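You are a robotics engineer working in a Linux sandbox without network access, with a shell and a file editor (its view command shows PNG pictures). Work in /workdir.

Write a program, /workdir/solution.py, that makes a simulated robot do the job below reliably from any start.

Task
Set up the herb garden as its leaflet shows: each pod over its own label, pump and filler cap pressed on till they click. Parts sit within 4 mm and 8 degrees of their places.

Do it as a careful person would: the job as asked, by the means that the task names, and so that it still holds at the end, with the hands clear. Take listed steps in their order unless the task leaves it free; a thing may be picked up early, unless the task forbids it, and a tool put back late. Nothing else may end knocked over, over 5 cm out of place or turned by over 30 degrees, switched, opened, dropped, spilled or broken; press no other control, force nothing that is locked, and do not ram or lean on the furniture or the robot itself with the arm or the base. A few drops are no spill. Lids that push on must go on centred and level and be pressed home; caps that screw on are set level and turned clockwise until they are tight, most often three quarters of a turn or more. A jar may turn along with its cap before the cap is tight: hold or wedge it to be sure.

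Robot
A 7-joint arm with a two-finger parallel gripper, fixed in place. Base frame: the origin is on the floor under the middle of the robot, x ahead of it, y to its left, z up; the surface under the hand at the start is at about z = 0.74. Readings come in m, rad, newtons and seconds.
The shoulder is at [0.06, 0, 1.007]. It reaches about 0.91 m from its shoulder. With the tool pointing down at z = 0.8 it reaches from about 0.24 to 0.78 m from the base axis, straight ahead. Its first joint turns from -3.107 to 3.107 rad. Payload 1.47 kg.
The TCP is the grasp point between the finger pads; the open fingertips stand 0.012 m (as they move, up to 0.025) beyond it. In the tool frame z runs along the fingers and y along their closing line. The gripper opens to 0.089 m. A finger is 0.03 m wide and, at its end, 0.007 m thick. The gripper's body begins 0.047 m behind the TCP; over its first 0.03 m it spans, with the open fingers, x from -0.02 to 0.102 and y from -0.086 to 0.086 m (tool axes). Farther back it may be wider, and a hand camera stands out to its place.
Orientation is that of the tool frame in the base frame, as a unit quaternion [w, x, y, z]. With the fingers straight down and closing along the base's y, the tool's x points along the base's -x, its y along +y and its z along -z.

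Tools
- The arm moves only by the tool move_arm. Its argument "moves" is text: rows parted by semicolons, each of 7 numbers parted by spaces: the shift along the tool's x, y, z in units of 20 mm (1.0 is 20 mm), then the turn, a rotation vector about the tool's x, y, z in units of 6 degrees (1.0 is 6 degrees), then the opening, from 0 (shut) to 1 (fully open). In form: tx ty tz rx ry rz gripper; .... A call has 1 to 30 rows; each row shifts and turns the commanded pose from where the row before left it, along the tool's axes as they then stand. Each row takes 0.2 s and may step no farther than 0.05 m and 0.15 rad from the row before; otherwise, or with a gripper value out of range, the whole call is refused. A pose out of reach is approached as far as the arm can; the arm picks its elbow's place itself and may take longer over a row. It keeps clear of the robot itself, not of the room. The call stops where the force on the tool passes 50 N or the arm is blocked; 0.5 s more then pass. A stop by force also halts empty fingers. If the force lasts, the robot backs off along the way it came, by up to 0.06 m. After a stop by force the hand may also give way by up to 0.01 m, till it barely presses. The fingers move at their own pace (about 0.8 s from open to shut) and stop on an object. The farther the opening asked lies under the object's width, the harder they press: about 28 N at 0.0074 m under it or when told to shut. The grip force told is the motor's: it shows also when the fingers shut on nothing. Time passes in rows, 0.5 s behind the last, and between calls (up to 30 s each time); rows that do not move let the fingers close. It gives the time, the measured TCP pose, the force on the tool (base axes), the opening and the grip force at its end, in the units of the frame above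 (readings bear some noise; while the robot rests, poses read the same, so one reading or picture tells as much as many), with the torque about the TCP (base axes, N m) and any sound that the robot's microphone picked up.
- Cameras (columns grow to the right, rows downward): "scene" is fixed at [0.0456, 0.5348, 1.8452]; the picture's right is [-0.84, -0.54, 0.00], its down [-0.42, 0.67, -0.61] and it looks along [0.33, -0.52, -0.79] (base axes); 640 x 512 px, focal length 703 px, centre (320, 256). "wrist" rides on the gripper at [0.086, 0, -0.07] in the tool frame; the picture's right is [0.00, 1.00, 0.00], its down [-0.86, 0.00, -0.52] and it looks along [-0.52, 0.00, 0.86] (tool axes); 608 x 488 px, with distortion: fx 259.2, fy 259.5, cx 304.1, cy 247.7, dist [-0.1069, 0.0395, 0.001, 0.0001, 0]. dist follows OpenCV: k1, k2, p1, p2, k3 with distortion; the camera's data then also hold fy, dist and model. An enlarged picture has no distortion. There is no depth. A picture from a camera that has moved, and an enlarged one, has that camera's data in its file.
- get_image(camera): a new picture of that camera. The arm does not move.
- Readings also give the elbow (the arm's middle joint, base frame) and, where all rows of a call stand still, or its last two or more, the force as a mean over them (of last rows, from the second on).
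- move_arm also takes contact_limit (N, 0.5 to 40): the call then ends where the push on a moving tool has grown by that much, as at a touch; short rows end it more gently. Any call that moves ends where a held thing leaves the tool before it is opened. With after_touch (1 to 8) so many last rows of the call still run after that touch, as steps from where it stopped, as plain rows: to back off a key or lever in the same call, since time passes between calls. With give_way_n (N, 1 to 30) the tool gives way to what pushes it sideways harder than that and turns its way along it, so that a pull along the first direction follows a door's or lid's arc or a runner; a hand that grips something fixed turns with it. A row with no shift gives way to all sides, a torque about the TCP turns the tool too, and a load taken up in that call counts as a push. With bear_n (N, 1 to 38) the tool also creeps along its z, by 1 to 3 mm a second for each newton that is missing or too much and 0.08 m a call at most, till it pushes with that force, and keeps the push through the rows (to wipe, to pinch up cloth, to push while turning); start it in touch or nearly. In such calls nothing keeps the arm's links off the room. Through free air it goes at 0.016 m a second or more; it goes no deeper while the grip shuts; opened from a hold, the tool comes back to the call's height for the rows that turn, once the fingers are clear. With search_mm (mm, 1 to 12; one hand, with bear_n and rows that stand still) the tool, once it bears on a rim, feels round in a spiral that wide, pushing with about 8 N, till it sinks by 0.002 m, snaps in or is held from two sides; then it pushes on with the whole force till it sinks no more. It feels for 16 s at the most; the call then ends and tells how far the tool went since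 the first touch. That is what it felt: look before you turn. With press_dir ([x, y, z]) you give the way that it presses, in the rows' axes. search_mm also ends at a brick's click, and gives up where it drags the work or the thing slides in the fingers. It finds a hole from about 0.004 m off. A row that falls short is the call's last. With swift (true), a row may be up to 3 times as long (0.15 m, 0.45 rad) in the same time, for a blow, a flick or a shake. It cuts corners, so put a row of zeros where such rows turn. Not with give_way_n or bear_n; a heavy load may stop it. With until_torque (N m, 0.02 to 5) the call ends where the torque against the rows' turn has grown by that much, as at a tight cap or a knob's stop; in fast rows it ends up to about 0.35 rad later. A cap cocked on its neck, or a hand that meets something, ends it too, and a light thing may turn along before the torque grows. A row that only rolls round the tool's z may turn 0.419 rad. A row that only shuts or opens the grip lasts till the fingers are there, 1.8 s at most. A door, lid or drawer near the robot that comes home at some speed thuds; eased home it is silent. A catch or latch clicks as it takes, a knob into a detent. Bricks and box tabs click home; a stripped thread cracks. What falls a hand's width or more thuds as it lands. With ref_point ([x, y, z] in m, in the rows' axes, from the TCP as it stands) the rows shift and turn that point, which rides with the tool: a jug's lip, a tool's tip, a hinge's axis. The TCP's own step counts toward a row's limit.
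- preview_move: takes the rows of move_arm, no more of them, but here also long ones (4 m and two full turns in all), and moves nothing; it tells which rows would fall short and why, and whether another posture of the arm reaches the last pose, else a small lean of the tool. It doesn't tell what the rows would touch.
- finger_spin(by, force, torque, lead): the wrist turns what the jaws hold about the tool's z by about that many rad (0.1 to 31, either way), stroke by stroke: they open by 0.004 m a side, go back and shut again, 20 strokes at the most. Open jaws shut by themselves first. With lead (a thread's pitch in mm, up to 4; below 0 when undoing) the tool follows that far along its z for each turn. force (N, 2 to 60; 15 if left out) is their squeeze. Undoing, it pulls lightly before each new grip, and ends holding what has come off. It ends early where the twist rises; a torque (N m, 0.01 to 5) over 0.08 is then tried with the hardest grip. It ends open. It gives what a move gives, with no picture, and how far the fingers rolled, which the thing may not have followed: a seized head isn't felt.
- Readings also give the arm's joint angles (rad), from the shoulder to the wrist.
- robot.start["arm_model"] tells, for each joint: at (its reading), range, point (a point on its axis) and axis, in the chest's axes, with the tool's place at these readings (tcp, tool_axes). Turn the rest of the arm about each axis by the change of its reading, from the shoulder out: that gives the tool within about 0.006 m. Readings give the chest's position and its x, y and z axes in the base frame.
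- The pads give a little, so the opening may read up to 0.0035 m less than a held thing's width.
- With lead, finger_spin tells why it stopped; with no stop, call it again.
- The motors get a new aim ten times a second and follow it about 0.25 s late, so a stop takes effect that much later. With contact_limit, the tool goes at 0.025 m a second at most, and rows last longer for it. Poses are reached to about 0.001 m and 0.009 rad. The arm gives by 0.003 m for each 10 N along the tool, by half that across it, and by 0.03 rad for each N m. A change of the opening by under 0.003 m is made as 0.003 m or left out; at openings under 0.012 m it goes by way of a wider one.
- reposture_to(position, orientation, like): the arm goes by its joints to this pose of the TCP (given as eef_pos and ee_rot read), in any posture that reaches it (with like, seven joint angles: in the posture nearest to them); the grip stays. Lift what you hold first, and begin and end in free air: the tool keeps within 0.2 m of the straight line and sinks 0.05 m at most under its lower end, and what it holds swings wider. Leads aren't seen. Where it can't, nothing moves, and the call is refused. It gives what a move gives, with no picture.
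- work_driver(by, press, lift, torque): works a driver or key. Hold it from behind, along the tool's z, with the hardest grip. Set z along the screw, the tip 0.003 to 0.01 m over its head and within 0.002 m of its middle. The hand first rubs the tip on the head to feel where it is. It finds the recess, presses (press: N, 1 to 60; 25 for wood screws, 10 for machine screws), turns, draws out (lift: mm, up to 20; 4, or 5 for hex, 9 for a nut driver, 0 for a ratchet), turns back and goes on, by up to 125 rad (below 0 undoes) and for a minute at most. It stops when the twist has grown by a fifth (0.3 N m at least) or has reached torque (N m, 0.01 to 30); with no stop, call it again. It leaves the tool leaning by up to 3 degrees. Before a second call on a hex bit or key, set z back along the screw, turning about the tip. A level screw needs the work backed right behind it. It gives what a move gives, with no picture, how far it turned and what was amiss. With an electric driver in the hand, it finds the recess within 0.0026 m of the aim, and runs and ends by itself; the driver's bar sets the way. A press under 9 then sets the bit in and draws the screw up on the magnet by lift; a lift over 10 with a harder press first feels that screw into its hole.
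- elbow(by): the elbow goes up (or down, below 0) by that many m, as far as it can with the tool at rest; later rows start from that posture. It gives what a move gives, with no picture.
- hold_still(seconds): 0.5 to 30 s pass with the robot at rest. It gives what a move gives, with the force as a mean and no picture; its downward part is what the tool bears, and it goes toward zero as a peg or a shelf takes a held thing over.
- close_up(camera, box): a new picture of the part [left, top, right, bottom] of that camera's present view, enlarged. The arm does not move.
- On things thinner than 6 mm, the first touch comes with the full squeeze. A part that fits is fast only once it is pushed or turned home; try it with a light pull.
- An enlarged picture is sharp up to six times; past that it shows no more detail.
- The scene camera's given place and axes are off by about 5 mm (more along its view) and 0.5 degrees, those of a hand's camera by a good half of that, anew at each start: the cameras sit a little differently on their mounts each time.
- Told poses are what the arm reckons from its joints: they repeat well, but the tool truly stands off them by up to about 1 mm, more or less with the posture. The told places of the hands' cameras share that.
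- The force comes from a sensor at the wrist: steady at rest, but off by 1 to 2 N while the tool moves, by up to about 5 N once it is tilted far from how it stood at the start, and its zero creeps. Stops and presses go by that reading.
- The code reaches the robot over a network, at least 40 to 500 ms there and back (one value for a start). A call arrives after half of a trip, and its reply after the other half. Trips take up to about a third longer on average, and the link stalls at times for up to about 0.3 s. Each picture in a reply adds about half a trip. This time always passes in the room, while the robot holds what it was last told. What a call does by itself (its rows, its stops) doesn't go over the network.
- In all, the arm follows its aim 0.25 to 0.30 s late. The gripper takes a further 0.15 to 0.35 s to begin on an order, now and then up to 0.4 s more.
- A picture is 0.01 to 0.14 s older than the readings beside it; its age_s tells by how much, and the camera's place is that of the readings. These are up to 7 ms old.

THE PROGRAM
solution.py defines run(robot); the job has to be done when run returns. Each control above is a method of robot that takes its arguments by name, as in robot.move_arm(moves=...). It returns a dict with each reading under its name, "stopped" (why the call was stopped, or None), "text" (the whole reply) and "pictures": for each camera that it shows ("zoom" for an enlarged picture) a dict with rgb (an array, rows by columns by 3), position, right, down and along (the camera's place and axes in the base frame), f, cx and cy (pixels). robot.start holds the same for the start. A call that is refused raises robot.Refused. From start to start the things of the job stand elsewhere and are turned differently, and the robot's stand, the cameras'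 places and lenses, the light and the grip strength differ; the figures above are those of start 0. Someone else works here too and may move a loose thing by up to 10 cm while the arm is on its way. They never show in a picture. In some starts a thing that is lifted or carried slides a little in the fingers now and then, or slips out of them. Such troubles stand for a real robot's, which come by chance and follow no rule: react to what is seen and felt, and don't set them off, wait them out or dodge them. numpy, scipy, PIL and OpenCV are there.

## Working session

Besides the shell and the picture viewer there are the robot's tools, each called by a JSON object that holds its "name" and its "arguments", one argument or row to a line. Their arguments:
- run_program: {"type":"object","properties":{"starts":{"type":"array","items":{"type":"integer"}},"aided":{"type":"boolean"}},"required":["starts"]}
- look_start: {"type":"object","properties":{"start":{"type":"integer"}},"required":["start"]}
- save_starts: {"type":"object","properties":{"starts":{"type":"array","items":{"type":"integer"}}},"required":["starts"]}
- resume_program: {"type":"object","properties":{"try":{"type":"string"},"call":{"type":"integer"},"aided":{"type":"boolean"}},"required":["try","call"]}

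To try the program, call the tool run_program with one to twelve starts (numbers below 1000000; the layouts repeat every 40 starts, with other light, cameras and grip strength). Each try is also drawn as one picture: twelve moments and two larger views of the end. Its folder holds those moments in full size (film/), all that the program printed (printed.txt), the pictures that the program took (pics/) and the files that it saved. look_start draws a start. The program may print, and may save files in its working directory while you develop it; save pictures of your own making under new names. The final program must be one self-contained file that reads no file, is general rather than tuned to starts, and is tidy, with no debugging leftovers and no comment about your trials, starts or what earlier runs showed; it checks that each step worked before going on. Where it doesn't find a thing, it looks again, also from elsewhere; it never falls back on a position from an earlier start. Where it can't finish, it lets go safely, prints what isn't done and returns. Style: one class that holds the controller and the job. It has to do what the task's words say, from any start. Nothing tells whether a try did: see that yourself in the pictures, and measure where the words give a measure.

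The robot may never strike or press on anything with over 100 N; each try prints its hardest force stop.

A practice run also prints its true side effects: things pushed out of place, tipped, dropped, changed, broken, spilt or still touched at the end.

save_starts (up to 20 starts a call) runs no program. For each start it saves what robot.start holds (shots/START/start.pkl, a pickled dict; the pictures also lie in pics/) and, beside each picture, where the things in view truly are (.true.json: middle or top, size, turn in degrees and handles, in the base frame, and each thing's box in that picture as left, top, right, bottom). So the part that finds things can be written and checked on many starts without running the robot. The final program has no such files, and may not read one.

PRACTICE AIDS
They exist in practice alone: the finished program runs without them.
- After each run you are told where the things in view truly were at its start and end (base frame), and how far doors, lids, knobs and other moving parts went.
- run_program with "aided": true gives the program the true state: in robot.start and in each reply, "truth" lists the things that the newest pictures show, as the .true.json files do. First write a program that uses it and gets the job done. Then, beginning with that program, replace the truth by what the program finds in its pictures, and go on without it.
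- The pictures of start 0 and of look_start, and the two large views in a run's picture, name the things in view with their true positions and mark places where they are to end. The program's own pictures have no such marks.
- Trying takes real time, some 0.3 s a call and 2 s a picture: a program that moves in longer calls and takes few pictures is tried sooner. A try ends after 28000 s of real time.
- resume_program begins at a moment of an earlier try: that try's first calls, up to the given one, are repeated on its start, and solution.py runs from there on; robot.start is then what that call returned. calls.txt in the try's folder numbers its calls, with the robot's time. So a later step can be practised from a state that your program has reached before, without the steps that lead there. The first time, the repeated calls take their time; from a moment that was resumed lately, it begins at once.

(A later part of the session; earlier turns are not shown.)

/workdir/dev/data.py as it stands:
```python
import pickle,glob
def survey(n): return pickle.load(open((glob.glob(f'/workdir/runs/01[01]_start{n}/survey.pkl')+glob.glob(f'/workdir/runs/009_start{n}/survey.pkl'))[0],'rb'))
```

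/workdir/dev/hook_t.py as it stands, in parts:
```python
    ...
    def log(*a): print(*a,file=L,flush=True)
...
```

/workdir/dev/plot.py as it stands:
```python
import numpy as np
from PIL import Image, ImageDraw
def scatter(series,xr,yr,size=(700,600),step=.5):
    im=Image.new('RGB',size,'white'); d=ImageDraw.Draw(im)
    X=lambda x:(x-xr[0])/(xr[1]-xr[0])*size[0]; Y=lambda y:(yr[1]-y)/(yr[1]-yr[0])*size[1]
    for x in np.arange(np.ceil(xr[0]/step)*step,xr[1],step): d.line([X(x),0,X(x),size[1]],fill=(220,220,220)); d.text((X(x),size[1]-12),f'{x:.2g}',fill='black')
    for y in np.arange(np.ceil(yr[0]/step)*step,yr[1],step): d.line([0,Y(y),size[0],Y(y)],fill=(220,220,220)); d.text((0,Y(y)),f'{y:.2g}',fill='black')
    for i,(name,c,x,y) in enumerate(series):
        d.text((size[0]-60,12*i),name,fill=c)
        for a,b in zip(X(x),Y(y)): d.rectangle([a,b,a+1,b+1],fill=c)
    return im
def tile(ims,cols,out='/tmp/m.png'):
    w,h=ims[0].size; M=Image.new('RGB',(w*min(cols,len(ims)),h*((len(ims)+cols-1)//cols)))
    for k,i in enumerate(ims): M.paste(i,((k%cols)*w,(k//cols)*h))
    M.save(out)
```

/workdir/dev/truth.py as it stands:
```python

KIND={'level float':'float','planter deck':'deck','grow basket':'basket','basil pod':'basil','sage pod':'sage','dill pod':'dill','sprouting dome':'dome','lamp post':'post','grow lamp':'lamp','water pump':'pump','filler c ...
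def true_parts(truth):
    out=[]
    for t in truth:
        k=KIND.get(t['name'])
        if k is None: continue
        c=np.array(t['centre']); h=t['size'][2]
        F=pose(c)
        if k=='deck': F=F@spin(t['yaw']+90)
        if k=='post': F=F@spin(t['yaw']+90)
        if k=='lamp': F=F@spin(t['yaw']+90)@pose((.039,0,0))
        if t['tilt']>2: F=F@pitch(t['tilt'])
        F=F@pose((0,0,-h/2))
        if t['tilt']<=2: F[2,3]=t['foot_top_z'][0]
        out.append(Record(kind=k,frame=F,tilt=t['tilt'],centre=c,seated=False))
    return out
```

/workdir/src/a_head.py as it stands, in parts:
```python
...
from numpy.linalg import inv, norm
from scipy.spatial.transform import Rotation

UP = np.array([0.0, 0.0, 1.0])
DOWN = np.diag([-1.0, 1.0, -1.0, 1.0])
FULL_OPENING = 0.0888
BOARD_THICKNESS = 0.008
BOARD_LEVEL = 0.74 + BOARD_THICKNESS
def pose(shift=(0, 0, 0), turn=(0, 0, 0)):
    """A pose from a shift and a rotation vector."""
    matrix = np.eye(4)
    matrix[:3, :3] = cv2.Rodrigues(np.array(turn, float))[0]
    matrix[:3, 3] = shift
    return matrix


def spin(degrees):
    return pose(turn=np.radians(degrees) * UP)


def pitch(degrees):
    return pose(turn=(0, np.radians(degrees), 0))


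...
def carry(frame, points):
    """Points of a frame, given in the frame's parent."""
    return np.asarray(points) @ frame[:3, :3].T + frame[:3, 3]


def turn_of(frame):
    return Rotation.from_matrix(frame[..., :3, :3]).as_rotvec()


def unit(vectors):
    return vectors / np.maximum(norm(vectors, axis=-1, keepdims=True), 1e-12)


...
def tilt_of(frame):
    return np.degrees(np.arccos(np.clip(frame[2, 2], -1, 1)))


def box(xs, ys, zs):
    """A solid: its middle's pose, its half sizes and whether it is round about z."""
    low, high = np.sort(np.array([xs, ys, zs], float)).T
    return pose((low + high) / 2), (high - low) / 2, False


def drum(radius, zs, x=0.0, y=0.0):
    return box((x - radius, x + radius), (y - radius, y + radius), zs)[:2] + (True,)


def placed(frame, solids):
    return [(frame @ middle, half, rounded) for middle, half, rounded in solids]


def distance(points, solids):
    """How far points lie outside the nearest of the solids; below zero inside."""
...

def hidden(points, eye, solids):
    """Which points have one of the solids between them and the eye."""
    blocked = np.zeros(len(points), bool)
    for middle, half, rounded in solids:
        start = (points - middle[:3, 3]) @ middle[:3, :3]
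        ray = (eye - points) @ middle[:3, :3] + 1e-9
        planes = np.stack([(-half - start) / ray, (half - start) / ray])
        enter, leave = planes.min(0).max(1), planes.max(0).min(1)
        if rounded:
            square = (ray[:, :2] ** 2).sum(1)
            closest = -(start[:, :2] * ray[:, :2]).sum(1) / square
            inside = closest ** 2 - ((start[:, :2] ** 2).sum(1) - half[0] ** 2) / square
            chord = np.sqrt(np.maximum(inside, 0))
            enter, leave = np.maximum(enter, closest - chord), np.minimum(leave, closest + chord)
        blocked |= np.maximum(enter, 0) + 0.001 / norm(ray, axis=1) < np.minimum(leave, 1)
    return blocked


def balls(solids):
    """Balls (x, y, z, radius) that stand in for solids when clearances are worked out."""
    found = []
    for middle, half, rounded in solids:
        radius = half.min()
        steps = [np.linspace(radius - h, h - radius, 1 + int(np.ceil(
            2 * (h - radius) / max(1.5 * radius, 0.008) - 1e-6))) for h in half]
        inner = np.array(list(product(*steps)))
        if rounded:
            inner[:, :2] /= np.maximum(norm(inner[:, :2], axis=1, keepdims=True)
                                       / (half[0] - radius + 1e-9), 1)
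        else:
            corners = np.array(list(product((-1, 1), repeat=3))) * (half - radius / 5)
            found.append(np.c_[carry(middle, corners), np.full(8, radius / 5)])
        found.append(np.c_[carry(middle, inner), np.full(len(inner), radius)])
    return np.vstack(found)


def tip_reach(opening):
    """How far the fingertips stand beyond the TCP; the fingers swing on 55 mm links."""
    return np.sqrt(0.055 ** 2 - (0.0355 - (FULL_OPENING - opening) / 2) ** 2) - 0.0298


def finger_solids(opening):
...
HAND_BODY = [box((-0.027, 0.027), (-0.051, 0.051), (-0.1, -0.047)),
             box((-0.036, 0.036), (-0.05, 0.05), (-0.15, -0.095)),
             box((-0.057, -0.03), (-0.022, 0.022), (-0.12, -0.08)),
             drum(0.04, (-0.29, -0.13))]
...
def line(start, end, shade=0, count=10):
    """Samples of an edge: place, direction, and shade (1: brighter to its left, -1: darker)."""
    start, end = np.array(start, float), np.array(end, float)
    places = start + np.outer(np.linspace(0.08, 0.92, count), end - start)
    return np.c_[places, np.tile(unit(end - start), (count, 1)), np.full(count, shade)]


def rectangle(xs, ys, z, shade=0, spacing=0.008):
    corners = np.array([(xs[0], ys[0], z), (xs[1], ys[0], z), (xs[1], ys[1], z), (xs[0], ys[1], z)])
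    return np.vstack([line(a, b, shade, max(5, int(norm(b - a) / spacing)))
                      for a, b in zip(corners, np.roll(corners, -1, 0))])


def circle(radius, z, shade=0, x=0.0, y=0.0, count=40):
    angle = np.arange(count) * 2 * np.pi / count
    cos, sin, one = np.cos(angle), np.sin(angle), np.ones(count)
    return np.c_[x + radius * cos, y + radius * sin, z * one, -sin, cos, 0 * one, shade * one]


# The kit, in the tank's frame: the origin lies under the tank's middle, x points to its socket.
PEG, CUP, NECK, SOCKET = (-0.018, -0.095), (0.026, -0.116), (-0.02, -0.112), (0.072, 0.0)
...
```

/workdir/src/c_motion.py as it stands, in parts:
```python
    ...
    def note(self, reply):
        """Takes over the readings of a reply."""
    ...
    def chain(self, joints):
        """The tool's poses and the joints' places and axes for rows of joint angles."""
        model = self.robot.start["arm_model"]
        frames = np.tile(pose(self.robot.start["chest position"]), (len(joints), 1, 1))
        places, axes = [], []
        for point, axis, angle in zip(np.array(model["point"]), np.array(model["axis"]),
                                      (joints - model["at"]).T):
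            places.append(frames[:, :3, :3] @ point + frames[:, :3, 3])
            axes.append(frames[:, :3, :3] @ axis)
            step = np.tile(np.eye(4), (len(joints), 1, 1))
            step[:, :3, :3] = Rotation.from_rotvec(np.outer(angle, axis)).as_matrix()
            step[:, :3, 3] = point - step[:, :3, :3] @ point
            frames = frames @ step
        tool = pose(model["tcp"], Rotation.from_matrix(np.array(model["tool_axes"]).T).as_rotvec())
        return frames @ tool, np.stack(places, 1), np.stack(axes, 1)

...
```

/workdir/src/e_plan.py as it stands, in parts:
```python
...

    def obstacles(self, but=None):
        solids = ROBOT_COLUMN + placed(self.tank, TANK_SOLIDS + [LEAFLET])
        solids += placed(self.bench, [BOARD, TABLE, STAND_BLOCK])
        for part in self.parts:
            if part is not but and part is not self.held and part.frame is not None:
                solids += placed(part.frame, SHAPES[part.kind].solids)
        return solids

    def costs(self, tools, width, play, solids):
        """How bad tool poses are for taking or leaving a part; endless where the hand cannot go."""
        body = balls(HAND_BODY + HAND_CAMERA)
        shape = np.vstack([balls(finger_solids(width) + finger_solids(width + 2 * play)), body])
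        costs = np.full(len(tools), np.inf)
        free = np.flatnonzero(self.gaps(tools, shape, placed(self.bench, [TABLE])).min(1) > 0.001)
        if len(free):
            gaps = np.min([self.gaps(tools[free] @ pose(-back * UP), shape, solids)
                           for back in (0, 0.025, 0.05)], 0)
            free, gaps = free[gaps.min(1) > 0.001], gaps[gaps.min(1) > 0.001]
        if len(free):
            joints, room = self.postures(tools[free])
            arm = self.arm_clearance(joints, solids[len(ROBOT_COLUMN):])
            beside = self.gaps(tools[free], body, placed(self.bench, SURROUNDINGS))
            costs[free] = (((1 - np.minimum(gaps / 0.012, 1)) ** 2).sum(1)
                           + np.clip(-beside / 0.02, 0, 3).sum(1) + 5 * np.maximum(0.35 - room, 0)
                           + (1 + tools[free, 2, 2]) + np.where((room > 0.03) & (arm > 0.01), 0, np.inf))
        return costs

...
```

View /tmp/m.png

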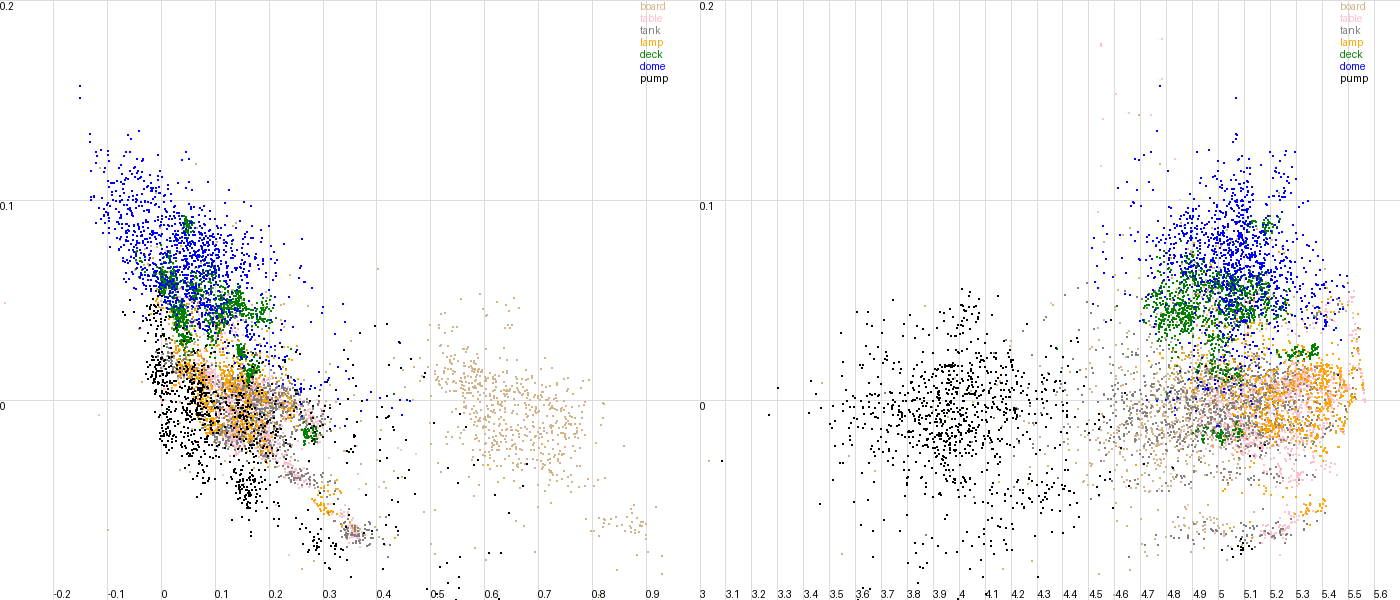

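```bash
cd /workdir
python3 - <<'E'
s=open('/workdir/src/a_head.py').read()
old=s[s.index("def hidden("):s.index("def balls(")]
new='''def hidden(points, eye, solids):
    """Which points have one of the solids between them and the eye."""
    if not solids:
        return np.zeros(len(points), bool)
    middles, halves, rounded = (np.array(column) for column in zip(*solids))
    start = (points - middles[:, None, :3, 3]) @ middles[:, :3, :3]
    ray = (eye - points) @ middles[:, :3, :3] + 1e-9
    near, far = (-halves[:, None] - start) / ray, (halves[:, None] - start) / ray
    enter, leave = np.minimum(near, far).max(2), np.maximum(near, far).min(2)
    square = (ray[..., :2] ** 2).sum(2)
    closest = -(start[..., :2] * ray[..., :2]).sum(2) / square
    inside = closest ** 2 - ((start[..., :2] ** 2).sum(2) - halves[:, :1] ** 2) / square
    chord = np.where(rounded[:, None], np.sqrt(np.maximum(inside, 0)), np.inf)
    enter, leave = np.maximum(enter, closest - chord), np.minimum(leave, closest + chord)
    return (np.maximum(enter, 0) + 0.001 / norm(eye - points, axis=1) < np.minimum(leave, 1)).any(0)


'''
s=s.replace(old,new)
s=s[:s.index("# The kit, in the tank's frame")]
s+='''def flanks(profile, eye):
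    """Samples of the lines along which a round part's sides turn away from the eye."""
    samples, bearing = [np.empty((0, 7))], np.arctan2(eye[1], eye[0])
    for (r0, z0), (r1, z1) in zip(profile, profile[1:]):
        cos = (r0 + (r1 - r0) * (eye[2] - z0) / max(z1 - z0, 1e-9)) / np.hypot(eye[0], eye[1])
        if z1 - z0 > 0.004 and abs(cos) < 1:
            for angle in (bearing - np.arccos(cos), bearing + np.arccos(cos)):
                out = np.array([np.cos(angle), np.sin(angle), 0])
                samples.append(line(r0 * out + z0 * UP, r1 * out + z1 * UP, 0, 2 + int((z1 - z0) / 0.004)))
    return np.vstack(samples)


def tints(colours):
    """Warmth, greenness and lightness; the first two hardly change with the amount of light."""
    return np.log(colours + 6) @ np.float32([[1, -0.68, 1 / 3], [0, 1, 1 / 3], [-1, -0.32, 1 / 3]])


'''
open('/workdir/src/a_head.py','w').write(s)
E
cat > src/b_parts.py <<'E'
def grip(point, width, depth, lean=0, side=0.0, turn=0, cost=0.0):
    """A hold with a point of the part so deep between the pads and so far off their middle."""
    tool = (pose(point) @ spin(turn) @ pitch(lean) @ DOWN
            @ pose((side, 0, depth - tip_reach(width))))
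    return Record(tool=tool, point=np.array(point), width=width,
                  cost=cost + abs(lean) / 40 + abs(side) / 0.05)


def leaning_grips(height, width, cost=0.0):
    return [grip((0, 0, height), width, depth, sign * lean, side, cost=cost)
            for lean, sign in product(range(15, 136, 15), (1, -1))
            for depth, side in ((0.008, 0), (0.007, 0.009), (0.007, -0.009))]


def angular(solids, edges, tint, grips=(), turns=(0,)):
    """A part made of blocks."""
    corners = np.vstack([carry(middle, [-half, half]) for middle, half, _ in solids])
    return Record(solids=solids, core=solids, profile=[], edges=np.vstack(edges), tint=tint,
                  grips=sorted(grips, key=lambda hold: hold.cost), turns=turns,
                  middle=(corners.min(0) + corners.max(0)) / 2, radius=norm(np.ptp(corners, axis=0)) / 2)


def turned(profile, rings, tint, grips):
    """A part that is round about its z, from radii and heights in millimetres."""
    profile, solids, core = np.array(profile) / 1000, [], []
    for (r0, z0), (r1, z1) in zip(profile, profile[1:]):
        if z1 > z0:
            solids.append(drum(max(r0, r1), (z0, z1)))
            cuts = np.linspace((r0, z0), (r1, z1), 2 + int(min(abs(r1 - r0), z1 - z0) / 0.001))
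            core += [drum(min(a[0], b[0]) - 0.0002, (a[1], b[1])) for a, b in zip(cuts, cuts[1:])]
    shape = angular(solids, [circle(r / 1000, z / 1000, count=int(12 + 1.5 * r)) for r, z in rings],
                    tint, grips, range(0, 360, 15))
    shape.profile, shape.core = profile, core
    shape.radius = np.hypot(profile[:, 0], profile[:, 1] - shape.middle[2]).max()
    return shape


def pod(tint):
    return turned([(10.3, 0), (15, 30), (15, 55)], [(10.3, 0), (15, 55), (12.9, 55)], tint,
                  [grip((0, 0, 0.049), 0.03, 0.006)] + leaning_grips(0.048, 0.03)
                  + leaning_grips(0.036, 0.03, 1.0))


# Colours: the middle and the half range of warmth, greenness and lightness beside the board's.
BLACK = (-0.05, 0, -2.0), (0.3, 0.12, 1.45)
WHITE = (0, 0, 0.3), (0.2, 0.03, 0.9)

# The kit, in the tank's frame: the origin lies under the tank's middle, x points to its socket.
PEG, CUP, NECK, SOCKET = (-0.018, -0.095), (0.026, -0.116), (-0.02, -0.112), (0.072, 0.0)
HOLES = (0.095, 0.025, -0.045)
SHAPES = {
    "tank": angular(
        [box((-0.055, 0.055), (-0.15, 0.15), (0, 0.008)), box((0.054, 0.09), (-0.018, 0.018), (0, 0.059)),
         box((-0.055, -0.048), (-0.15, 0.15), (0, 0.059)), box((0.048, 0.055), (-0.15, 0.15), (0, 0.059)),
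         box((-0.055, 0.055), (-0.15, -0.143), (0, 0.059)), box((-0.055, 0.055), (0.143, 0.15), (0, 0.059)),
         drum(0.0135, (0, 0.03), *CUP)],
        [rectangle((-0.055, 0.055), (-0.15, 0.15), 0.0595, 1),
         rectangle((-0.0515, 0.0515), (-0.1465, 0.1465), 0.0595, -1),
         rectangle((-0.055, 0.055), (-0.15, 0.15), 0, spacing=0.02),
         rectangle((0.0627, 0.0813), (-0.0093, 0.0093), 0.06, -1),
         rectangle((0.054, 0.09), (-0.018, 0.018), 0.06)[:15], circle(0.0105, 0.03, -1, *CUP, 20)], WHITE),
    "deck": angular(
        [box((-0.0505, 0.0505), (-0.1455, 0.1455), (0, 0.006)), drum(0.012, (0, 0.014), *NECK),
         box((-0.0435, -0.0365), (-0.03, 0.01), (0, 0.026))],
        [rectangle((-0.0505, 0.0505), (-0.1455, 0.1455), 0.006), circle(0.009, 0.014, -1, *NECK, 24),
         circle(0.005, 0.006, 0, *CUP, 12)] + [circle(0.0208, 0.006, 0, 0, y, 30) for y in HOLES],
        ((-0.08, 0.052, 0), (0.2, 0.03, 0.9)),
        [grip((-0.04, -0.01, height), 0.007, 0.007, lean, turn=turn, cost=cost)
         for height, cost in ((0.016, 0), (0.021, 0.6)) for turn in (90, 270) for lean in (0, 15, -15)]),
    "lamp": angular(
        [box((-0.093, -0.053), (-0.11, 0.11), (0, 0.016)), box((-0.053, -0.015), (-0.012, 0.012), (0, 0.016)),
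         box((-0.015, 0.015), (-0.015, 0.015), (0, 0.028))],
        [rectangle((-0.093, -0.053), (-0.11, 0.11), z) for z in (0, 0.016)]
        + [rectangle((-0.015, 0.015), (-0.015, 0.015), z, spacing=0.004) for z in (0, 0.028)]
        + [line((-0.053, y, z), (-0.015, y, z)) for y in (-0.012, 0.012) for z in (0, 0.016)], WHITE,
        [grip(point, width, 0.005, lean, turn=turn + flip, cost=cost)
         for point, width, turn, cost in (((-0.034, 0, 0.008), 0.024, 0, 0), ((-0.073, 0.032, 0.008), 0.04, 90, 1),
                                          ((-0.073, -0.032, 0.008), 0.04, 90, 1))
         for flip in (0, 180) for lean in (0, 15, -15)]),
    "post": angular(
        [box((-0.009, 0.009), (-0.009, 0.009), (0, 0.19))],
        [rectangle((-0.0075, 0.0075), (-0.0075, 0.0075), z, spacing=0.002) for z in (0, 0.19)]
        + [line((x, y, 0), (x, y, 0.19), count=16) for x, y in product((-0.0085, 0.0085), repeat=2)],
        ((0.05, 0, 0), (0.25, 0.04, 0.9)),
        [grip((0, 0, 0.175), 0.018, 0.015)] + leaning_grips(0.17, 0.018), range(0, 360, 90)),
    "pump": turned([(15, 0), (15, 28), (4, 28), (4, 36)], [(15, 0), (14.5, 28), (4, 36)], BLACK,
                   [grip((0, 0, 0.02), 0.03, 0.008)] + leaning_grips(0.02, 0.03)),
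    "float": turned([(8.4, 0), (9.8, 3), (9.8, 26.5), (3, 31), (3, 78)],
                    [(8.4, 0), (9.8, 3), (9.8, 26.5), (3, 78)], ((1.05, -0.55, 0), (0.55, 0.3, 2)),
                    [grip((0, 0, 0.07), 0.006, 0.007)] + leaning_grips(0.07, 0.006)
                    + leaning_grips(0.018, 0.0196, 1.0)),
    "basket": turned([(14.5, 0), (20, 38), (26, 38), (26, 40), (20, 40), (20, 50)],
                     [(14.5, 0), (26, 38), (26, 40), (20, 50), (17, 50)], BLACK,
                     [grip((0, 0, 0.046), 0.04, 0.0045)] + leaning_grips(0.039, 0.052, 0.3)),
    "basil": pod(((0.22, 0.5, 0), (0.4, 0.3, 2))),
    "sage": pod(((-0.12, -0.33, 0), (0.35, 0.17, 2))),
    "dill": pod(((1.25, 0.17, 0), (0.55, 0.15, 2))),
    "dome": turned([(24, 0), (24, 22), (21, 29), (12, 31)], [(24, 0), (24, 22), (21, 29)],
                   ((-0.1, 0.085, 0.2), (0.3, 0.055, 1)),
                   [grip((0, 0, 0.015), 0.048, 0.007)] + leaning_grips(0.017, 0.048)),
    "cap": turned([(16, 0), (16, 14), (14, 16)], [(16, 0), (16, 14), (14, 16)], ((-0.85, 0.16, 0), (0.45, 0.17, 2)),
                  [grip((0, 0, 0.01), 0.032, 0.006)] + leaning_grips(0.012, 0.032)),
}
BOARD = box((-0.25, 0.13), (-0.37, 0.37), (-BOARD_THICKNESS, 0))
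TABLE = box((-0.8, 0.6), (-1.2, 1.2), (-0.1, -BOARD_THICKNESS))
POST_STAND = pose((-0.1, -0.2, 0))
STAND_BLOCK = placed(POST_STAND, [box((-0.018, 0.018), (-0.018, 0.018), (0, 0.024))])[0]
LEAFLET = placed(pose((0.193, 0.03, -BOARD_THICKNESS)) @ pitch(26),
                 [box((0, 0.03), (-0.212, 0.212), (-0.02, 0.3))])[0]
SURROUNDINGS = [box((0.19, 0.6), (-1, 1), (0, 0.1)), box((-0.3, 0.6), (0.4, 1), (0, 0.08)),
                box((-0.3, 0.6), (-1, -0.44), (0, 0.1))]
ROBOT_COLUMN = [drum(0.07, (0.6, 0.9), 0.06), drum(0.095, (0.88, 1.07), 0.06)]
UNEXPLORED = box((0.15, 1), (-1, 1), (0.6, 0.96))

# How far a fit may shift (m) and turn (rad) a part, along and about its axes.
ANY_WAY = (0.01, 0.01, 0.01, 0.3, 0.3, 0.3)
LEVEL = (0.01, 0.01, 0.0005, 0.001, 0.001, 0.1)
E
cat > src/b_class.py <<'E'

Setback = RuntimeError


class HerbGarden:
    """The controller and the job."""

    def __init__(self, robot):
        self.robot = robot
        self.clicked = False
        self.opening = FULL_OPENING
        self.held = self.in_hand = self.bench = None
        self.parts = []
        self.correction, self.balance = np.eye(4), np.zeros(3, np.float32)
        self.note(robot.start)
E
cat > src/d_vision.py <<'E'

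    # ---- Seeing ----

    def view_of(self, picture):
        told = np.eye(4)
        told[:3] = np.array([picture[key] for key in ("right", "down", "along", "position")]).T
        return Record(rgb=cv2.GaussianBlur(picture["rgb"].astype(np.float32), (0, 0), 0.9), told=told,
                      f=picture["f"], centre=np.array([picture["cx"], picture["cy"]]) - 0.5,
                      hand=placed(self.tool, finger_solids(self.width) + HAND_BODY[:1]))

    def pixels(self, view, points):
        local = carry(inv(view.told @ self.correction), points)
        return (view.f * local[..., :2] / np.maximum(local[..., 2:], 1e-3) + view.centre).astype(np.float32)

    def sample(self, view, image, points):
        """A picture's values where rows of points show in it."""
        return cv2.remap(image, self.pixels(view, points), None, cv2.INTER_LINEAR,
                         borderMode=cv2.BORDER_REPLICATE)

    def in_sight(self, view, points, solids):
        pixels = self.pixels(view, points)
        inside = ((pixels > 4) & (pixels < np.array(view.rgb.shape[1::-1]) - 5)).all(1)
        inside[inside] = ~hidden(points[inside], (view.told @ self.correction)[:3, 3], solids + view.hand)
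        return inside

    def likeness(self, colours, kind):
        """How much colours look like those of a part, from 0 to 1."""
        middle, spread = np.float32(SHAPES[kind].tint)
        return 1 / (1 + (((tints(colours) - self.balance - middle) / spread) ** 2).sum(-1) ** 3)

    def balance_colours(self, views):
        """Takes the colour cast from the white things and the wooden board, which fill the views."""
        values = np.vstack([tints(view.rgb[::4, ::4]).reshape(-1, 3) for view in views])
        values = values[(abs(values[:, 1]) < 0.13) & (values[:, 2] > np.median(values[:, 2]) - 0.4)]
        whites = np.arange(-0.3, 0.7, 0.01)
        counts = [[np.count_nonzero(abs(values[:, 0] - white - more) < 0.05) for white in whites]
                  for more in (0, 0.46)]
        white = whites[np.prod(counts, 0, float).argmax()]
        board = values[abs(values[:, 0] - white - 0.46) < 0.1]
        self.balance = np.float32(np.median(board, 0) - (0.46, 0, 0))

    def edges_seen(self, view, kind, frame, solids):
        """A part's edges in a view: places, directions, normals, shades and the side the part is on."""
        shape, eye = SHAPES[kind], (inv(frame) @ view.told @ self.correction)[:3, 3]
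        edges = np.vstack([shape.edges, flanks(shape.profile, eye)])
        edges = edges[self.in_sight(view, carry(frame, edges[:, :3]), solids)]
        edges = edges[~hidden(edges[:, :3], eye, shape.core)]
        places, directions, shades = edges[:, :3], edges[:, 3:6], edges[:, 6]
        normals = unit(np.cross(eye - places, directions))
        left, right = (hidden(2 * (places + offset * normals) - eye, eye, shape.core)
                       for offset in (0.0015, -0.0015))
        return (carry(frame, places), directions @ frame[:3, :3].T, normals @ frame[:3, :3].T,
                shades, left.astype(float) - right)

    def measure(self, view, kind, frame, solids, span):
        """How far, along their normals, the picture shows a part's edges from where they are expected."""
        places, directions, normals, shades, sides = self.edges_seen(view, kind, frame, solids)
        if not len(places):
            return np.empty((0, 9))
        pixel = norm(places - view.told[:3, 3], axis=1) / view.f
        step = np.maximum(span / 8, 0.7 * pixel)
        shifts = np.outer(step, np.arange(-13, 14))
        across = places[:, None] + shifts[..., None] * normals[:, None]
        colours = np.mean([self.sample(view, view.rgb, across + (along * pixel[:, None] * directions)[:, None])
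                           for along in (-2, 0, 2)], 0)
        rise = (2 * (colours[:, 4:-2] - colours[:, 2:-4]) + colours[:, 5:-1] - colours[:, 1:-5]) / 3
        slope = norm(rise, axis=2)
        contrast = slope / (colours[:, 3:-3].mean(2) + 40)
        like = self.likeness(colours, kind)
        fitting = 1 + 2 * np.maximum(sides[:, None] * (like[:, 6:] - like[:, :-6]), -0.4)
        peaks = (slope >= np.roll(slope, 1, 1)) & (slope > np.roll(slope, -1, 1)) & (contrast > 0.025)
        peaks[:, [0, -1]] = False
        merit = (peaks * (rise[..., 2] * shades[:, None] >= 0) * np.minimum(contrast, 0.5) ** 0.5 * fitting
                 * np.exp(-(shifts[:, 3:-3] / (span + 1.5 * pixel[:, None])) ** 2))
        rows, best = np.arange(len(places)), np.clip(merit.argmax(1), 1, 19)
        before, top, after = (slope[rows, best + beside] for beside in (-1, 0, 1))
        between = np.clip(0.5 * (before - after) / np.minimum(before - 2 * top + after, -1e-6), -1, 1)
        offsets = np.where(merit.max(1) > 0.01, (best - 10 + between) * step, 1.0)
        return np.c_[places, normals, offsets, pixel, sides]

    def fit(self, kind, frame, views, solids, slack=ANY_WAY, span=0.006, axes=None, calibrate=False):
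        """Shifts and turns a part till its edges lie on the pictures'; also gives the share that do."""
        axes = frame @ pose(SHAPES[kind].middle) if axes is None else axes
        stiffness = 1 / np.r_[slack, np.repeat([0.003, 0.006] if calibrate else 1e-7, 6 // (1 + calibrate))] ** 2
        relative, correction, total = inv(axes) @ frame, self.correction, np.zeros(12)
        for span in np.geomspace(span, 0.0008, 6):
            slopes, found = [], [self.measure(view, kind, frame, solids, span) for view in views]
            for view, edges in zip(views, found):
                slopes.append(np.hstack([sign * np.c_[edges[:, 3:6] @ base[:3, :3], np.cross(
                    edges[:, :3] - base[:3, 3], edges[:, 3:6]) @ base[:3, :3]]
                    for sign, base in ((1, axes @ pose(total[:3])), (-1, view.told))]))
            slopes, (offsets, pixel) = np.vstack(slopes), np.vstack(found)[:, 6:8].T
            noise, step = 0.0003 + 0.6 * pixel, np.zeros(12)
            for _ in range(5):
                misses = offsets - slopes @ step
                weights = (0.4 / noise / (1 + (misses / (noise + span / 2)) ** 2)) ** 2
                step = np.linalg.solve(slopes.T * weights @ slopes + np.diag(stiffness),
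                                       slopes.T @ (weights * offsets) - stiffness * total)
            total += step
            frame = axes @ pose(total[:3], total[3:6]) @ relative
            self.correction = correction @ pose(total[6:9], total[9:])
        return frame, np.count_nonzero(abs(misses) < 1.5 * noise) / (len(misses) + 5)

    def agreement(self, kind, frame, views, solids, shifts=np.zeros((1, 3))):
        """How much more a part's colour shows inside its outline than outside, for each shift."""
        depths = (0.0015, 0.004) if SHAPES[kind].radius < 0.1 else (0.003, 0.009)
        total, count = np.zeros(len(shifts)), 10
        for view in views:
            places, _, normals, _, sides = self.edges_seen(view, kind, frame, solids)
            places, inward = places[sides != 0] + shifts[:, None], (normals * sides[:, None])[sides != 0]
            count += len(inward)
            for depth, sign in product(depths if len(inward) else (), (1, -1)):
                total += sign * self.sample(view, self.map_of(view, kind), places + sign * depth * inward).sum(1) / 2
        return total / count

    def map_of(self, view, kind):
        maps = view.__dict__.setdefault("maps", {})
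        if kind not in maps:
            maps[kind] = self.likeness(view.rgb, kind)
        return maps[kind]
E
cat > dev/off.py <<'E'
import sys,time; sys.path.insert(0,'/workdir/dev')
from data import *
from plot import *
exec(''.join(open('/workdir/src/'+f+'.py').read() for f in 'a_head b_parts b_class c_motion d_vision e_plan f_job'.split())); exec(open('/workdir/dev/truth.py').read())
np.set_printoptions(suppress=True,linewidth=170)
def views_of(j,shots):
    V=[]
    for s in shots:
        j.tool=s['tool']; j.width=s['w']; v=j.view_of(s); v.name=s['name']; v.raw=s['rgb']; V.append(v)
    return V
def setup(n,finger=False):
    d=survey(n); j=HerbGarden(Record(start=d['start'])); V=views_of(j,[s for s in d['shots'][1:] if finger or 'f' not in s['name']]); j.balance_colours(V); return d,j,V
def overlay(j,v,items,solids=(),crop=None,size=(456,366),span=.0008):
    P=[]
    for kind,frame in items:
        m=j.measure(v,kind,frame,list(solids),span)
        P+=[(p,abs(o)<1.5*(.0003+.6*px),sd) for p,o,px,sd in zip(j.pixels(v,m[:,:3]),m[:,6],m[:,7],m[:,8])]
    im=Image.fromarray(v.raw); b=(0,0,*im.size)
    if crop and P:
        q=np.array([p[0] for p in P]); c=(q.min(0)+q.max(0))/2; h=max(np.ptp(q,axis=0)*[size[1]/size[0],1])/2*crop+3; w=h*size[0]/size[1]; b=(c[0]-w,c[1]-h,c[0]+w,c[1]+h)
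    im=im.transform(size,Image.EXTENT,b,Image.BICUBIC); dr=ImageDraw.Draw(im); k=size[0]/(b[2]-b[0])
    for p,ok,sd in P:
        u,w=(p+.5-b[:2])*k; dr.rectangle([u-1,w-1,u,w],fill=((0,255,0) if sd else (0,255,255)) if ok else (255,0,255))
    return im
def label(im,t): ImageDraw.Draw(im).text((2,2),t,fill=(255,0,255)); return im
E
cat > /tmp/t2.py <<'E'
exec(open('/workdir/dev/off.py').read())
rng=np.random.default_rng(0); ims=[]
for n in range(20):
    d,j,V=setup(n); T=d['tank']; t=time.time()
    S=placed(T,[box((-.11,-.09),(-.21,-.19),(0,.19))])
    F,q=j.fit('tank',T@pose(rng.uniform(-.003,.003,3)*(1,1,0),(0,0,rng.uniform(-.02,.02))),V,S,LEVEL,.008,calibrate=True)
    c1=j.correction
    F,q=j.fit('tank',F,V,S,LEVEL,.003,calibrate=True)
    e=inv(T)@F; print(n,j.balance.round(2),(e[:3,3]*1e3).round(2),np.degrees(turn_of(e)).round(2),round(q,2),'cam',(j.correction[:3,3]*1e3).round(1),np.degrees(turn_of(j.correction)).round(2),((j.correction-c1)[:3,3]*1e3).round(1),round(time.time()-t,2),j.agreement('tank',F,V,S).round(2))
    if n in(1,17): ims+=[overlay(j,V[i],[('tank',F)],S,size=(608,486)) for i in(1,4)]
tile(ims,2)
E
python3 /tmp/t2.py
```

```text
0 [ 0.25 -0.    4.88] [ 0.38  1.08 -0.36] [ 0.01 -0.01 -0.02] 0.93 cam [-0.2 -0.6 -6.3] [0.32 0.15 0.36] [-0.4  0.2 -0.1] 0.2 [0.9]
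1 [ 0.16 -0.02  4.8 ] [-0.59  0.04 -0.44] [ 0.   -0.01  0.02] 0.94 cam [ 1.4  1.  -0.7] [0.18 0.25 0.23] [-0.3  0.2  0.1] 0.19 [0.93]
2 [0.17 0.01 4.96] [0.5  0.25 0.22] [-0.   -0.02 -0.03] 0.94 cam [-1.9 -1.6  2.7] [-0.4   0.18  0.06] [-0.4 -0.5 -0.1] 0.19 [0.96]
3 [ 0.31 -0.01  4.94] [-0.02  0.71 -0.11] [ 0.01 -0.01 -0.02] 0.93 cam [-1.1  0.8 -1.6] [ 0.19  0.19 -0.12] [-0.3  0.2 -0. ] 0.2 [0.8]
4 [0.21 0.   4.86] [-0.57  0.46 -0.28] [ 0.   -0.01 -0.09] 0.94 cam [-1.2 -2.2  3.1] [ 0.2   0.13 -0.2 ] [-0.1 -0.   0.2] 0.22 [0.94]
5 [ 0.15 -0.02  4.93] [ 0.02 -3.22 -0.24] [-0.01 -0.01  0.02] 0.8 cam [-0.5 -0.4 -2.3] [ 0.16  0.   -0.21] [0.  0.1 0. ] 0.21 [0.83]
6 [ 0.27 -0.01  4.71] [-0.33  0.29 -0.17] [ 0.   -0.01  0.02] 0.94 cam [-1.6 -1.3 -1.4] [-0.07 -0.14 -0.04] [ 0.  -0.3 -0. ] 0.2 [0.87]
7 [0.13 0.01 4.95] [ 1.05 -0.24  0.22] [-0.01 -0.01 -0.05] 0.93 cam [ 1.6 -0.4  0.2] [ 0.05 -0.04  0.08] [ 0.2  0.1 -0. ] 0.2 [0.94]
8 [ 0.23 -0.02  4.74] [-0.45  0.61 -0.28] [-0.   -0.01  0.07] 0.94 cam [ 0.2 -1.9  1.8] [ 0.35  0.48 -0.04] [-0.5  0.2  0.1] 0.2 [0.87]
9 [0.15 0.   4.81] [-0.73  1.31 -0.75] [ 0.01 -0.01 -0.05] 0.94 cam [-3.8 -0.1 -3.9] [0.4  0.14 0.04] [-0.5  0.3  0.1] 0.19 [0.89]
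10 [0.22 0.   5.01] [ 0.67 -1.11 -0.32] [-0.02 -0.02 -0.05] 0.97 cam [-0.6  1.4 -4.3] [ 0.05  0.37 -0.15] [-0.4  0.1 -0. ] 0.2 [0.95]
11 [0.09 0.01 4.95] [-1.33  0.02 -0.67] [ 0.   -0.01  0.  ] 0.97 cam [-0.4  0.7 -0.3] [ 0.06 -0.32 -0.41] [ 0.4 -0.   0.2] 0.2 [0.93]
12 [0.12 0.04 4.8 ] [-0.09  0.14  0.03] [-0.01 -0.02 -0.06] 0.93 cam [ 2.2 -1.1  3.1] [-0.09  0.29  0.06] [-0.1 -0.2  0. ] 0.18 [0.85]
13 [ 0.15 -0.02  4.78] [ 0.43  0.46 -0.11] [ 0.01 -0.01 -0.01] 0.95 cam [-2.3  0.  -2.1] [0.11 0.17 0.19] [-0.5  0.1 -0.1] 0.18 [0.92]
14 [ 0.28 -0.04  4.94] [-0.13  0.03 -0.  ] [-0.02 -0.01  0.1 ] 0.94 cam [0.1 0.3 1.5] [-0.07  0.26  0.24] [-0.4 -0.  -0. ] 0.19 [0.86]
15 [ 0.25 -0.02  4.94] [-0.04 -0.5  -0.35] [ 0.   -0.01 -0.07] 0.93 cam [-0.8  2.6 -1.9] [-0.07 -0.06 -0.09] [0.  0.1 0.1] 0.19 [0.66]
16 [ 0.15 -0.01  5.  ] [-1.02  0.04 -0.19] [-0.01 -0.01  0.05] 0.96 cam [-0.   1.1  0.6] [0.01 0.33 0.15] [-0.4  0.1  0. ] 0.2 [0.94]
17 [ 0.4  -0.06  4.9 ] [-0.12  0.81  0.18] [ 0.   -0.01  0.03] 0.94 cam [-1.9 -2.4 -1. ] [ 0.24  0.14 -0.03] [-0.3  0.1 -0.1] 0.19 [0.91]
18 [ 0.2  -0.02  4.79] [-0.07  0.36 -0.04] [ 0.01 -0.01 -0.03] 0.94 cam [-1.1  2.  -5.1] [-0.09  0.06  0.03] [-0.2  0.  -0.1] 0.22 [0.87]
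19 [0.1  0.01 4.94] [-0.55  0.33 -0.2 ] [-0.   -0.01 -0.04] 0.95 cam [-2.6  0.6  1.9] [ 0.11 -0.45  0.26] [0.2 0.2 0.2] 0.22 [0.89]
```

View /tmp/m.png

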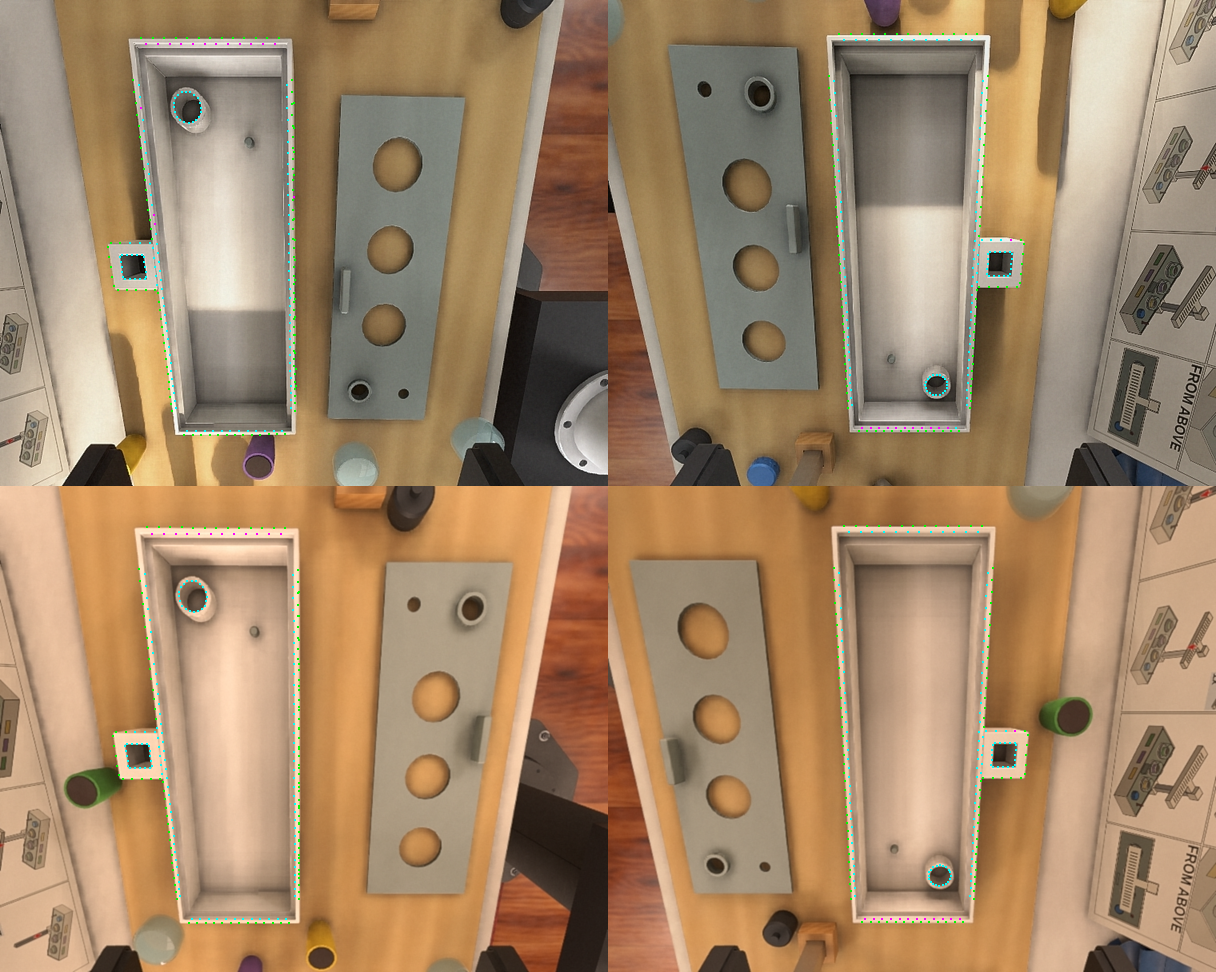

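```bash
cd /workdir; python3 - <<'E'
s=open('/workdir/src/b_parts.py').read()
old=s[s.index("def angular("):s.index("def turned(")]
new='''def angular(solids, edges, tint, grips=(), turns=(0,)):
    """A part made of blocks."""
    middle = np.average([solid[0][:3, 3] for solid in solids], 0, [solid[1].prod() for solid in solids])
    edges = np.vstack(edges)
    return Record(solids=solids, core=solids, profile=[], edges=edges, tint=tint, turns=turns,
                  grips=sorted(grips, key=lambda hold: hold.cost), middle=middle,
                  radius=norm(edges[:, :3] - middle, axis=1).max())


'''
s=s.replace(old,new).replace("    shape.radius = np.hypot(profile[:, 0], profile[:, 1] - shape.middle[2]).max()\n","")
open('/workdir/src/b_parts.py','w').write(s)
s=open('/workdir/src/e_plan.py').read()
old=s[s.index("    def obstacles("):s.index("    def costs(")]
new='''    def obstacles(self, but=None):
        if self.bench is None:
            return ROBOT_COLUMN + [UNEXPLORED]
        solids = ROBOT_COLUMN + placed(self.bench, [BOARD, TABLE, STAND_BLOCK, LEAFLET])
        for part in self.parts:
            if part is not but and part is not self.held and part.frame is not None:
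                solids += placed(part.frame, SHAPES[part.kind].solids)
        return solids

'''
s=s.replace(old,new)
open('/workdir/src/e_plan.py','w').write(s)
E
cat >> src/d_vision.py <<'E'

    def spots(self, kind, views, area):
        """Places about a frame where the views agree on a patch of the part's colour, best first."""
        shape = SHAPES[kind]
        grid = carry(area, np.mgrid[-0.34:0.26:0.004, -0.52:0.52:0.004, 0.005:0.1:0.015].T)
        rows = grid.reshape(-1, *grid.shape[2:])
        votes, voters = np.zeros(rows.shape[:2]), 0.7
        for view in views:
            pixels = self.pixels(view, rows)
            inside = ((pixels > 0) & (pixels < view.rgb.shape[1::-1])).all(-1)
            votes += inside * self.sample(view, self.map_of(view, kind), rows)
            voters += inside
        votes, size = (votes / voters).reshape(grid.shape[:3]), min(shape.radius, 0.07) / 0.004
        votes = gaussian_filter(votes, (0, size / 3, size / 3)) - gaussian_filter(votes, (0, size, size))
        peaks = (votes == maximum_filter(votes, (5, size, size))) & (votes > 0.02)
        return grid[peaks][np.argsort(-votes[peaks])]

    def poses_near(self, kind, spot, turns, views, solids):
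        """A part's likeliest poses round a spot, out of those that rest on what lies beneath it."""
        shape = SHAPES[kind]
        below = spot - np.outer(np.arange(0.002, 0.12, 0.002), UP)
        ground = max(below[distance(below, solids) < 0, 2], default=BOARD_LEVEL)
        steps = (0.008 * np.mgrid[-5:6, -5:6, 0:1] if shape.radius > 0.1 else
                 np.mgrid[-0.009:0.01:0.003, -0.009:0.01:0.003, -0.006:0.007:0.006])
        shifts, rated = steps.reshape(3, -1).T, []
        views = [view for view in views if self.in_sight(view, spot[None], []).any()]
        for turn in turns:
            frame = turn @ pose(-shape.middle)
            frame[:3, 3] += (*spot[:2], ground - carry(frame, shape.edges[:, :3])[:, 2].min())
            scores = self.agreement(kind, frame, views, solids, shifts)
            rated.append((scores.max(), pose(shifts[scores.argmax()]) @ frame))
        return [frame for _, frame in sorted(rated, key=lambda pair: -pair[0])[:4]]

    def recognise(self, kind, spot, views, solids):
        """The best fit of a part at a spot: upright if that fits well, else leaning or lying."""
        shape, best = SHAPES[kind], Record(quality=0, frame=None)
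        upright = [spin(yaw) for yaw in range(0, 360 // len(shape.turns), 5 if len(shape.turns) == 1 else 15)]
        fallen = [spin(yaw) @ pitch(tilt) for tilt in (20, 45, 65, 88) for yaw in range(0, 360, 24)]
        for turns in (upright, fallen + [pitch(180)])[:1 + (len(shape.turns) > 1)]:
            for frame in self.poses_near(kind, spot, turns, views, solids):
                frame, support = self.fit(kind, frame, views, solids, span=0.006)
                agreement = self.agreement(kind, frame, views, solids)[0]
                found = Record(frame=frame, support=support, agreement=agreement, quality=support * agreement)
                best = max(best, found, key=lambda option: option.quality)
            if best.quality > 0.99:
                break
        return best
E
sed -i 's/^from scipy.spatial.transform import Rotation/from scipy.ndimage import gaussian_filter, maximum_filter\nfrom scipy.spatial.transform import Rotation/' src/a_head.py
cat > /tmp/t3.py <<'E'
exec(open('/workdir/dev/off.py').read())
H={'pump':.036,'float':.078,'deck':.026,'basket':.05,'dome':.031,'cap':.016,'post':.19,'lamp':.028}
res=[]
for n in eval(sys.argv[1]):
    d,j,V=setup(n); T=d['tank']; TP=true_parts(d['truth'])
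    F,q=j.fit('tank',T,V,[],LEVEL,.004,calibrate=True); j.bench=F
    j.parts=[Record(kind='tank',frame=F),Record(kind='post',frame=F@POST_STAND)]; S=j.obstacles()
    for kind in sys.argv[2].split(','):
        t=time.time(); tr=[p for p in TP if p.kind==kind]; sp=j.spots(kind,V,F)[:len(tr)+2]; o=[]
        for s in sp:
            r=j.recognise(kind,s,V,S)
            if r.frame is None: o.append('none'); continue
            c=carry(r.frame,[-.039*(kind=='lamp'),0,H.get(kind,.055)/2]); p=min(tr,key=lambda p:norm(p.centre-c)); e=norm(p.centre-c)
            ye=np.degrees(turn_of(inv(p.frame)@r.frame)[2]) if kind in('deck','lamp') else 0
            o.append((f"[{e*1e3:.1f}mm t{tilt_of(r.frame):.0f}/{p.tilt} y{ye:.0f}" if e<.02 else "[--")+f" s{r.support:.2f} a{r.agreement:.2f}]")
        print(n,kind,' '.join(o),f'{time.time()-t:.1f}s',flush=True)
E
python3 /tmp/t3.py '[1,3]' deck,lamp,pump,float,basket,basil,sage,dill,dome,cap
```

```text
1 deck [-- s0.23 a0.10] [-- s0.31 a0.08] [-- s0.20 a0.06] 2.2s
1 lamp [-- s0.30 a0.12] [-- s0.40 a0.20] [-- s0.37 a0.64] 3.0s
1 pump [1.1mm t0/0 y0 s0.86 a0.51] [-- s0.39 a0.06] [-- s0.58 a0.28] 1.6s
1 float [3.4mm t2/0 y0 s0.93 a0.90] [-- s0.59 a0.04] [-- s0.60 a0.08] 2.0s
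1 basket [-- s0.47 a0.05] [16.1mm t44/75 y0 s0.60 a0.27] [-- s0.49 a0.20] [1.4mm t1/0 y0 s0.86 a0.48] [-- s0.66 a0.29] 3.8s
1 basil [1.9mm t2/0 y0 s0.84 a0.45] [-- s0.63 a0.06] [-- s0.52 a0.02] 2.3s
1 sage [1.5mm t2/0 y0 s0.88 a0.65] 1.2s
1 dill [2.1mm t2/0 y0 s0.72 a0.41] [-- s0.50 a0.26] [-- s0.55 a0.26] 2.6s
1 dome [1.1mm t1/0 y0 s0.79 a0.69] [3.5mm t0/0 y0 s0.83 a0.78] [2.0mm t2/0 y0 s0.73 a0.80] [-- s0.39 a0.55] [-- s0.36 a0.36] 5.3s
1 cap [1.1mm t0/0 y0 s0.83 a0.84] [-- s0.63 a0.44] [-- s0.65 a0.47] 2.1s
3 deck [-- s0.24 a0.04] [-- s0.25 a0.25] [15.2mm t1/0 y-180 s0.40 a0.56] 2.2s
3 lamp [-- s0.35 a0.20] [-- s0.49 a0.64] [-- s0.41 a0.16] 3.0s
3 pump [-- s0.60 a0.34] [-- s0.55 a0.28] [-- s0.60 a0.30] 1.9s
3 float [5.4mm t74/90 y0 s0.76 a0.64] [-- s0.42 a0.04] [-- s0.70 a0.04] 2.1s
3 basket [0.6mm t1/0 y0 s0.94 a0.65] [1.2mm t0/0 y0 s0.87 a0.55] [0.6mm t1/0 y0 s0.90 a0.56] [1.3mm t0/0 y0 s0.86 a0.55] [-- s0.39 a0.17] 5.5s
3 basil [1.5mm t3/0 y0 s0.81 a0.50] [-- s0.53 a0.07] 1.6s
3 sage [0.5mm t87/86 y0 s0.90 a0.84] 0.8s
3 dill [3.1mm t53/49 y0 s0.89 a0.55] [-- s0.57 a0.25] [-- s0.50 a0.26] 2.2s
3 dome [0.7mm t1/0 y0 s0.80 a0.73] [2.0mm t1/0 y0 s0.79 a0.74] [0.7mm t0/0 y0 s0.77 a0.72] [-- s0.43 a0.51] [-- s0.35 a0.34] 5.3s
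3 cap [0.6mm t1/0 y0 s0.84 a0.83] [0.6mm t1/0 y0 s0.86 a0.84] [-- s0.57 a0.54] 1.8s
```

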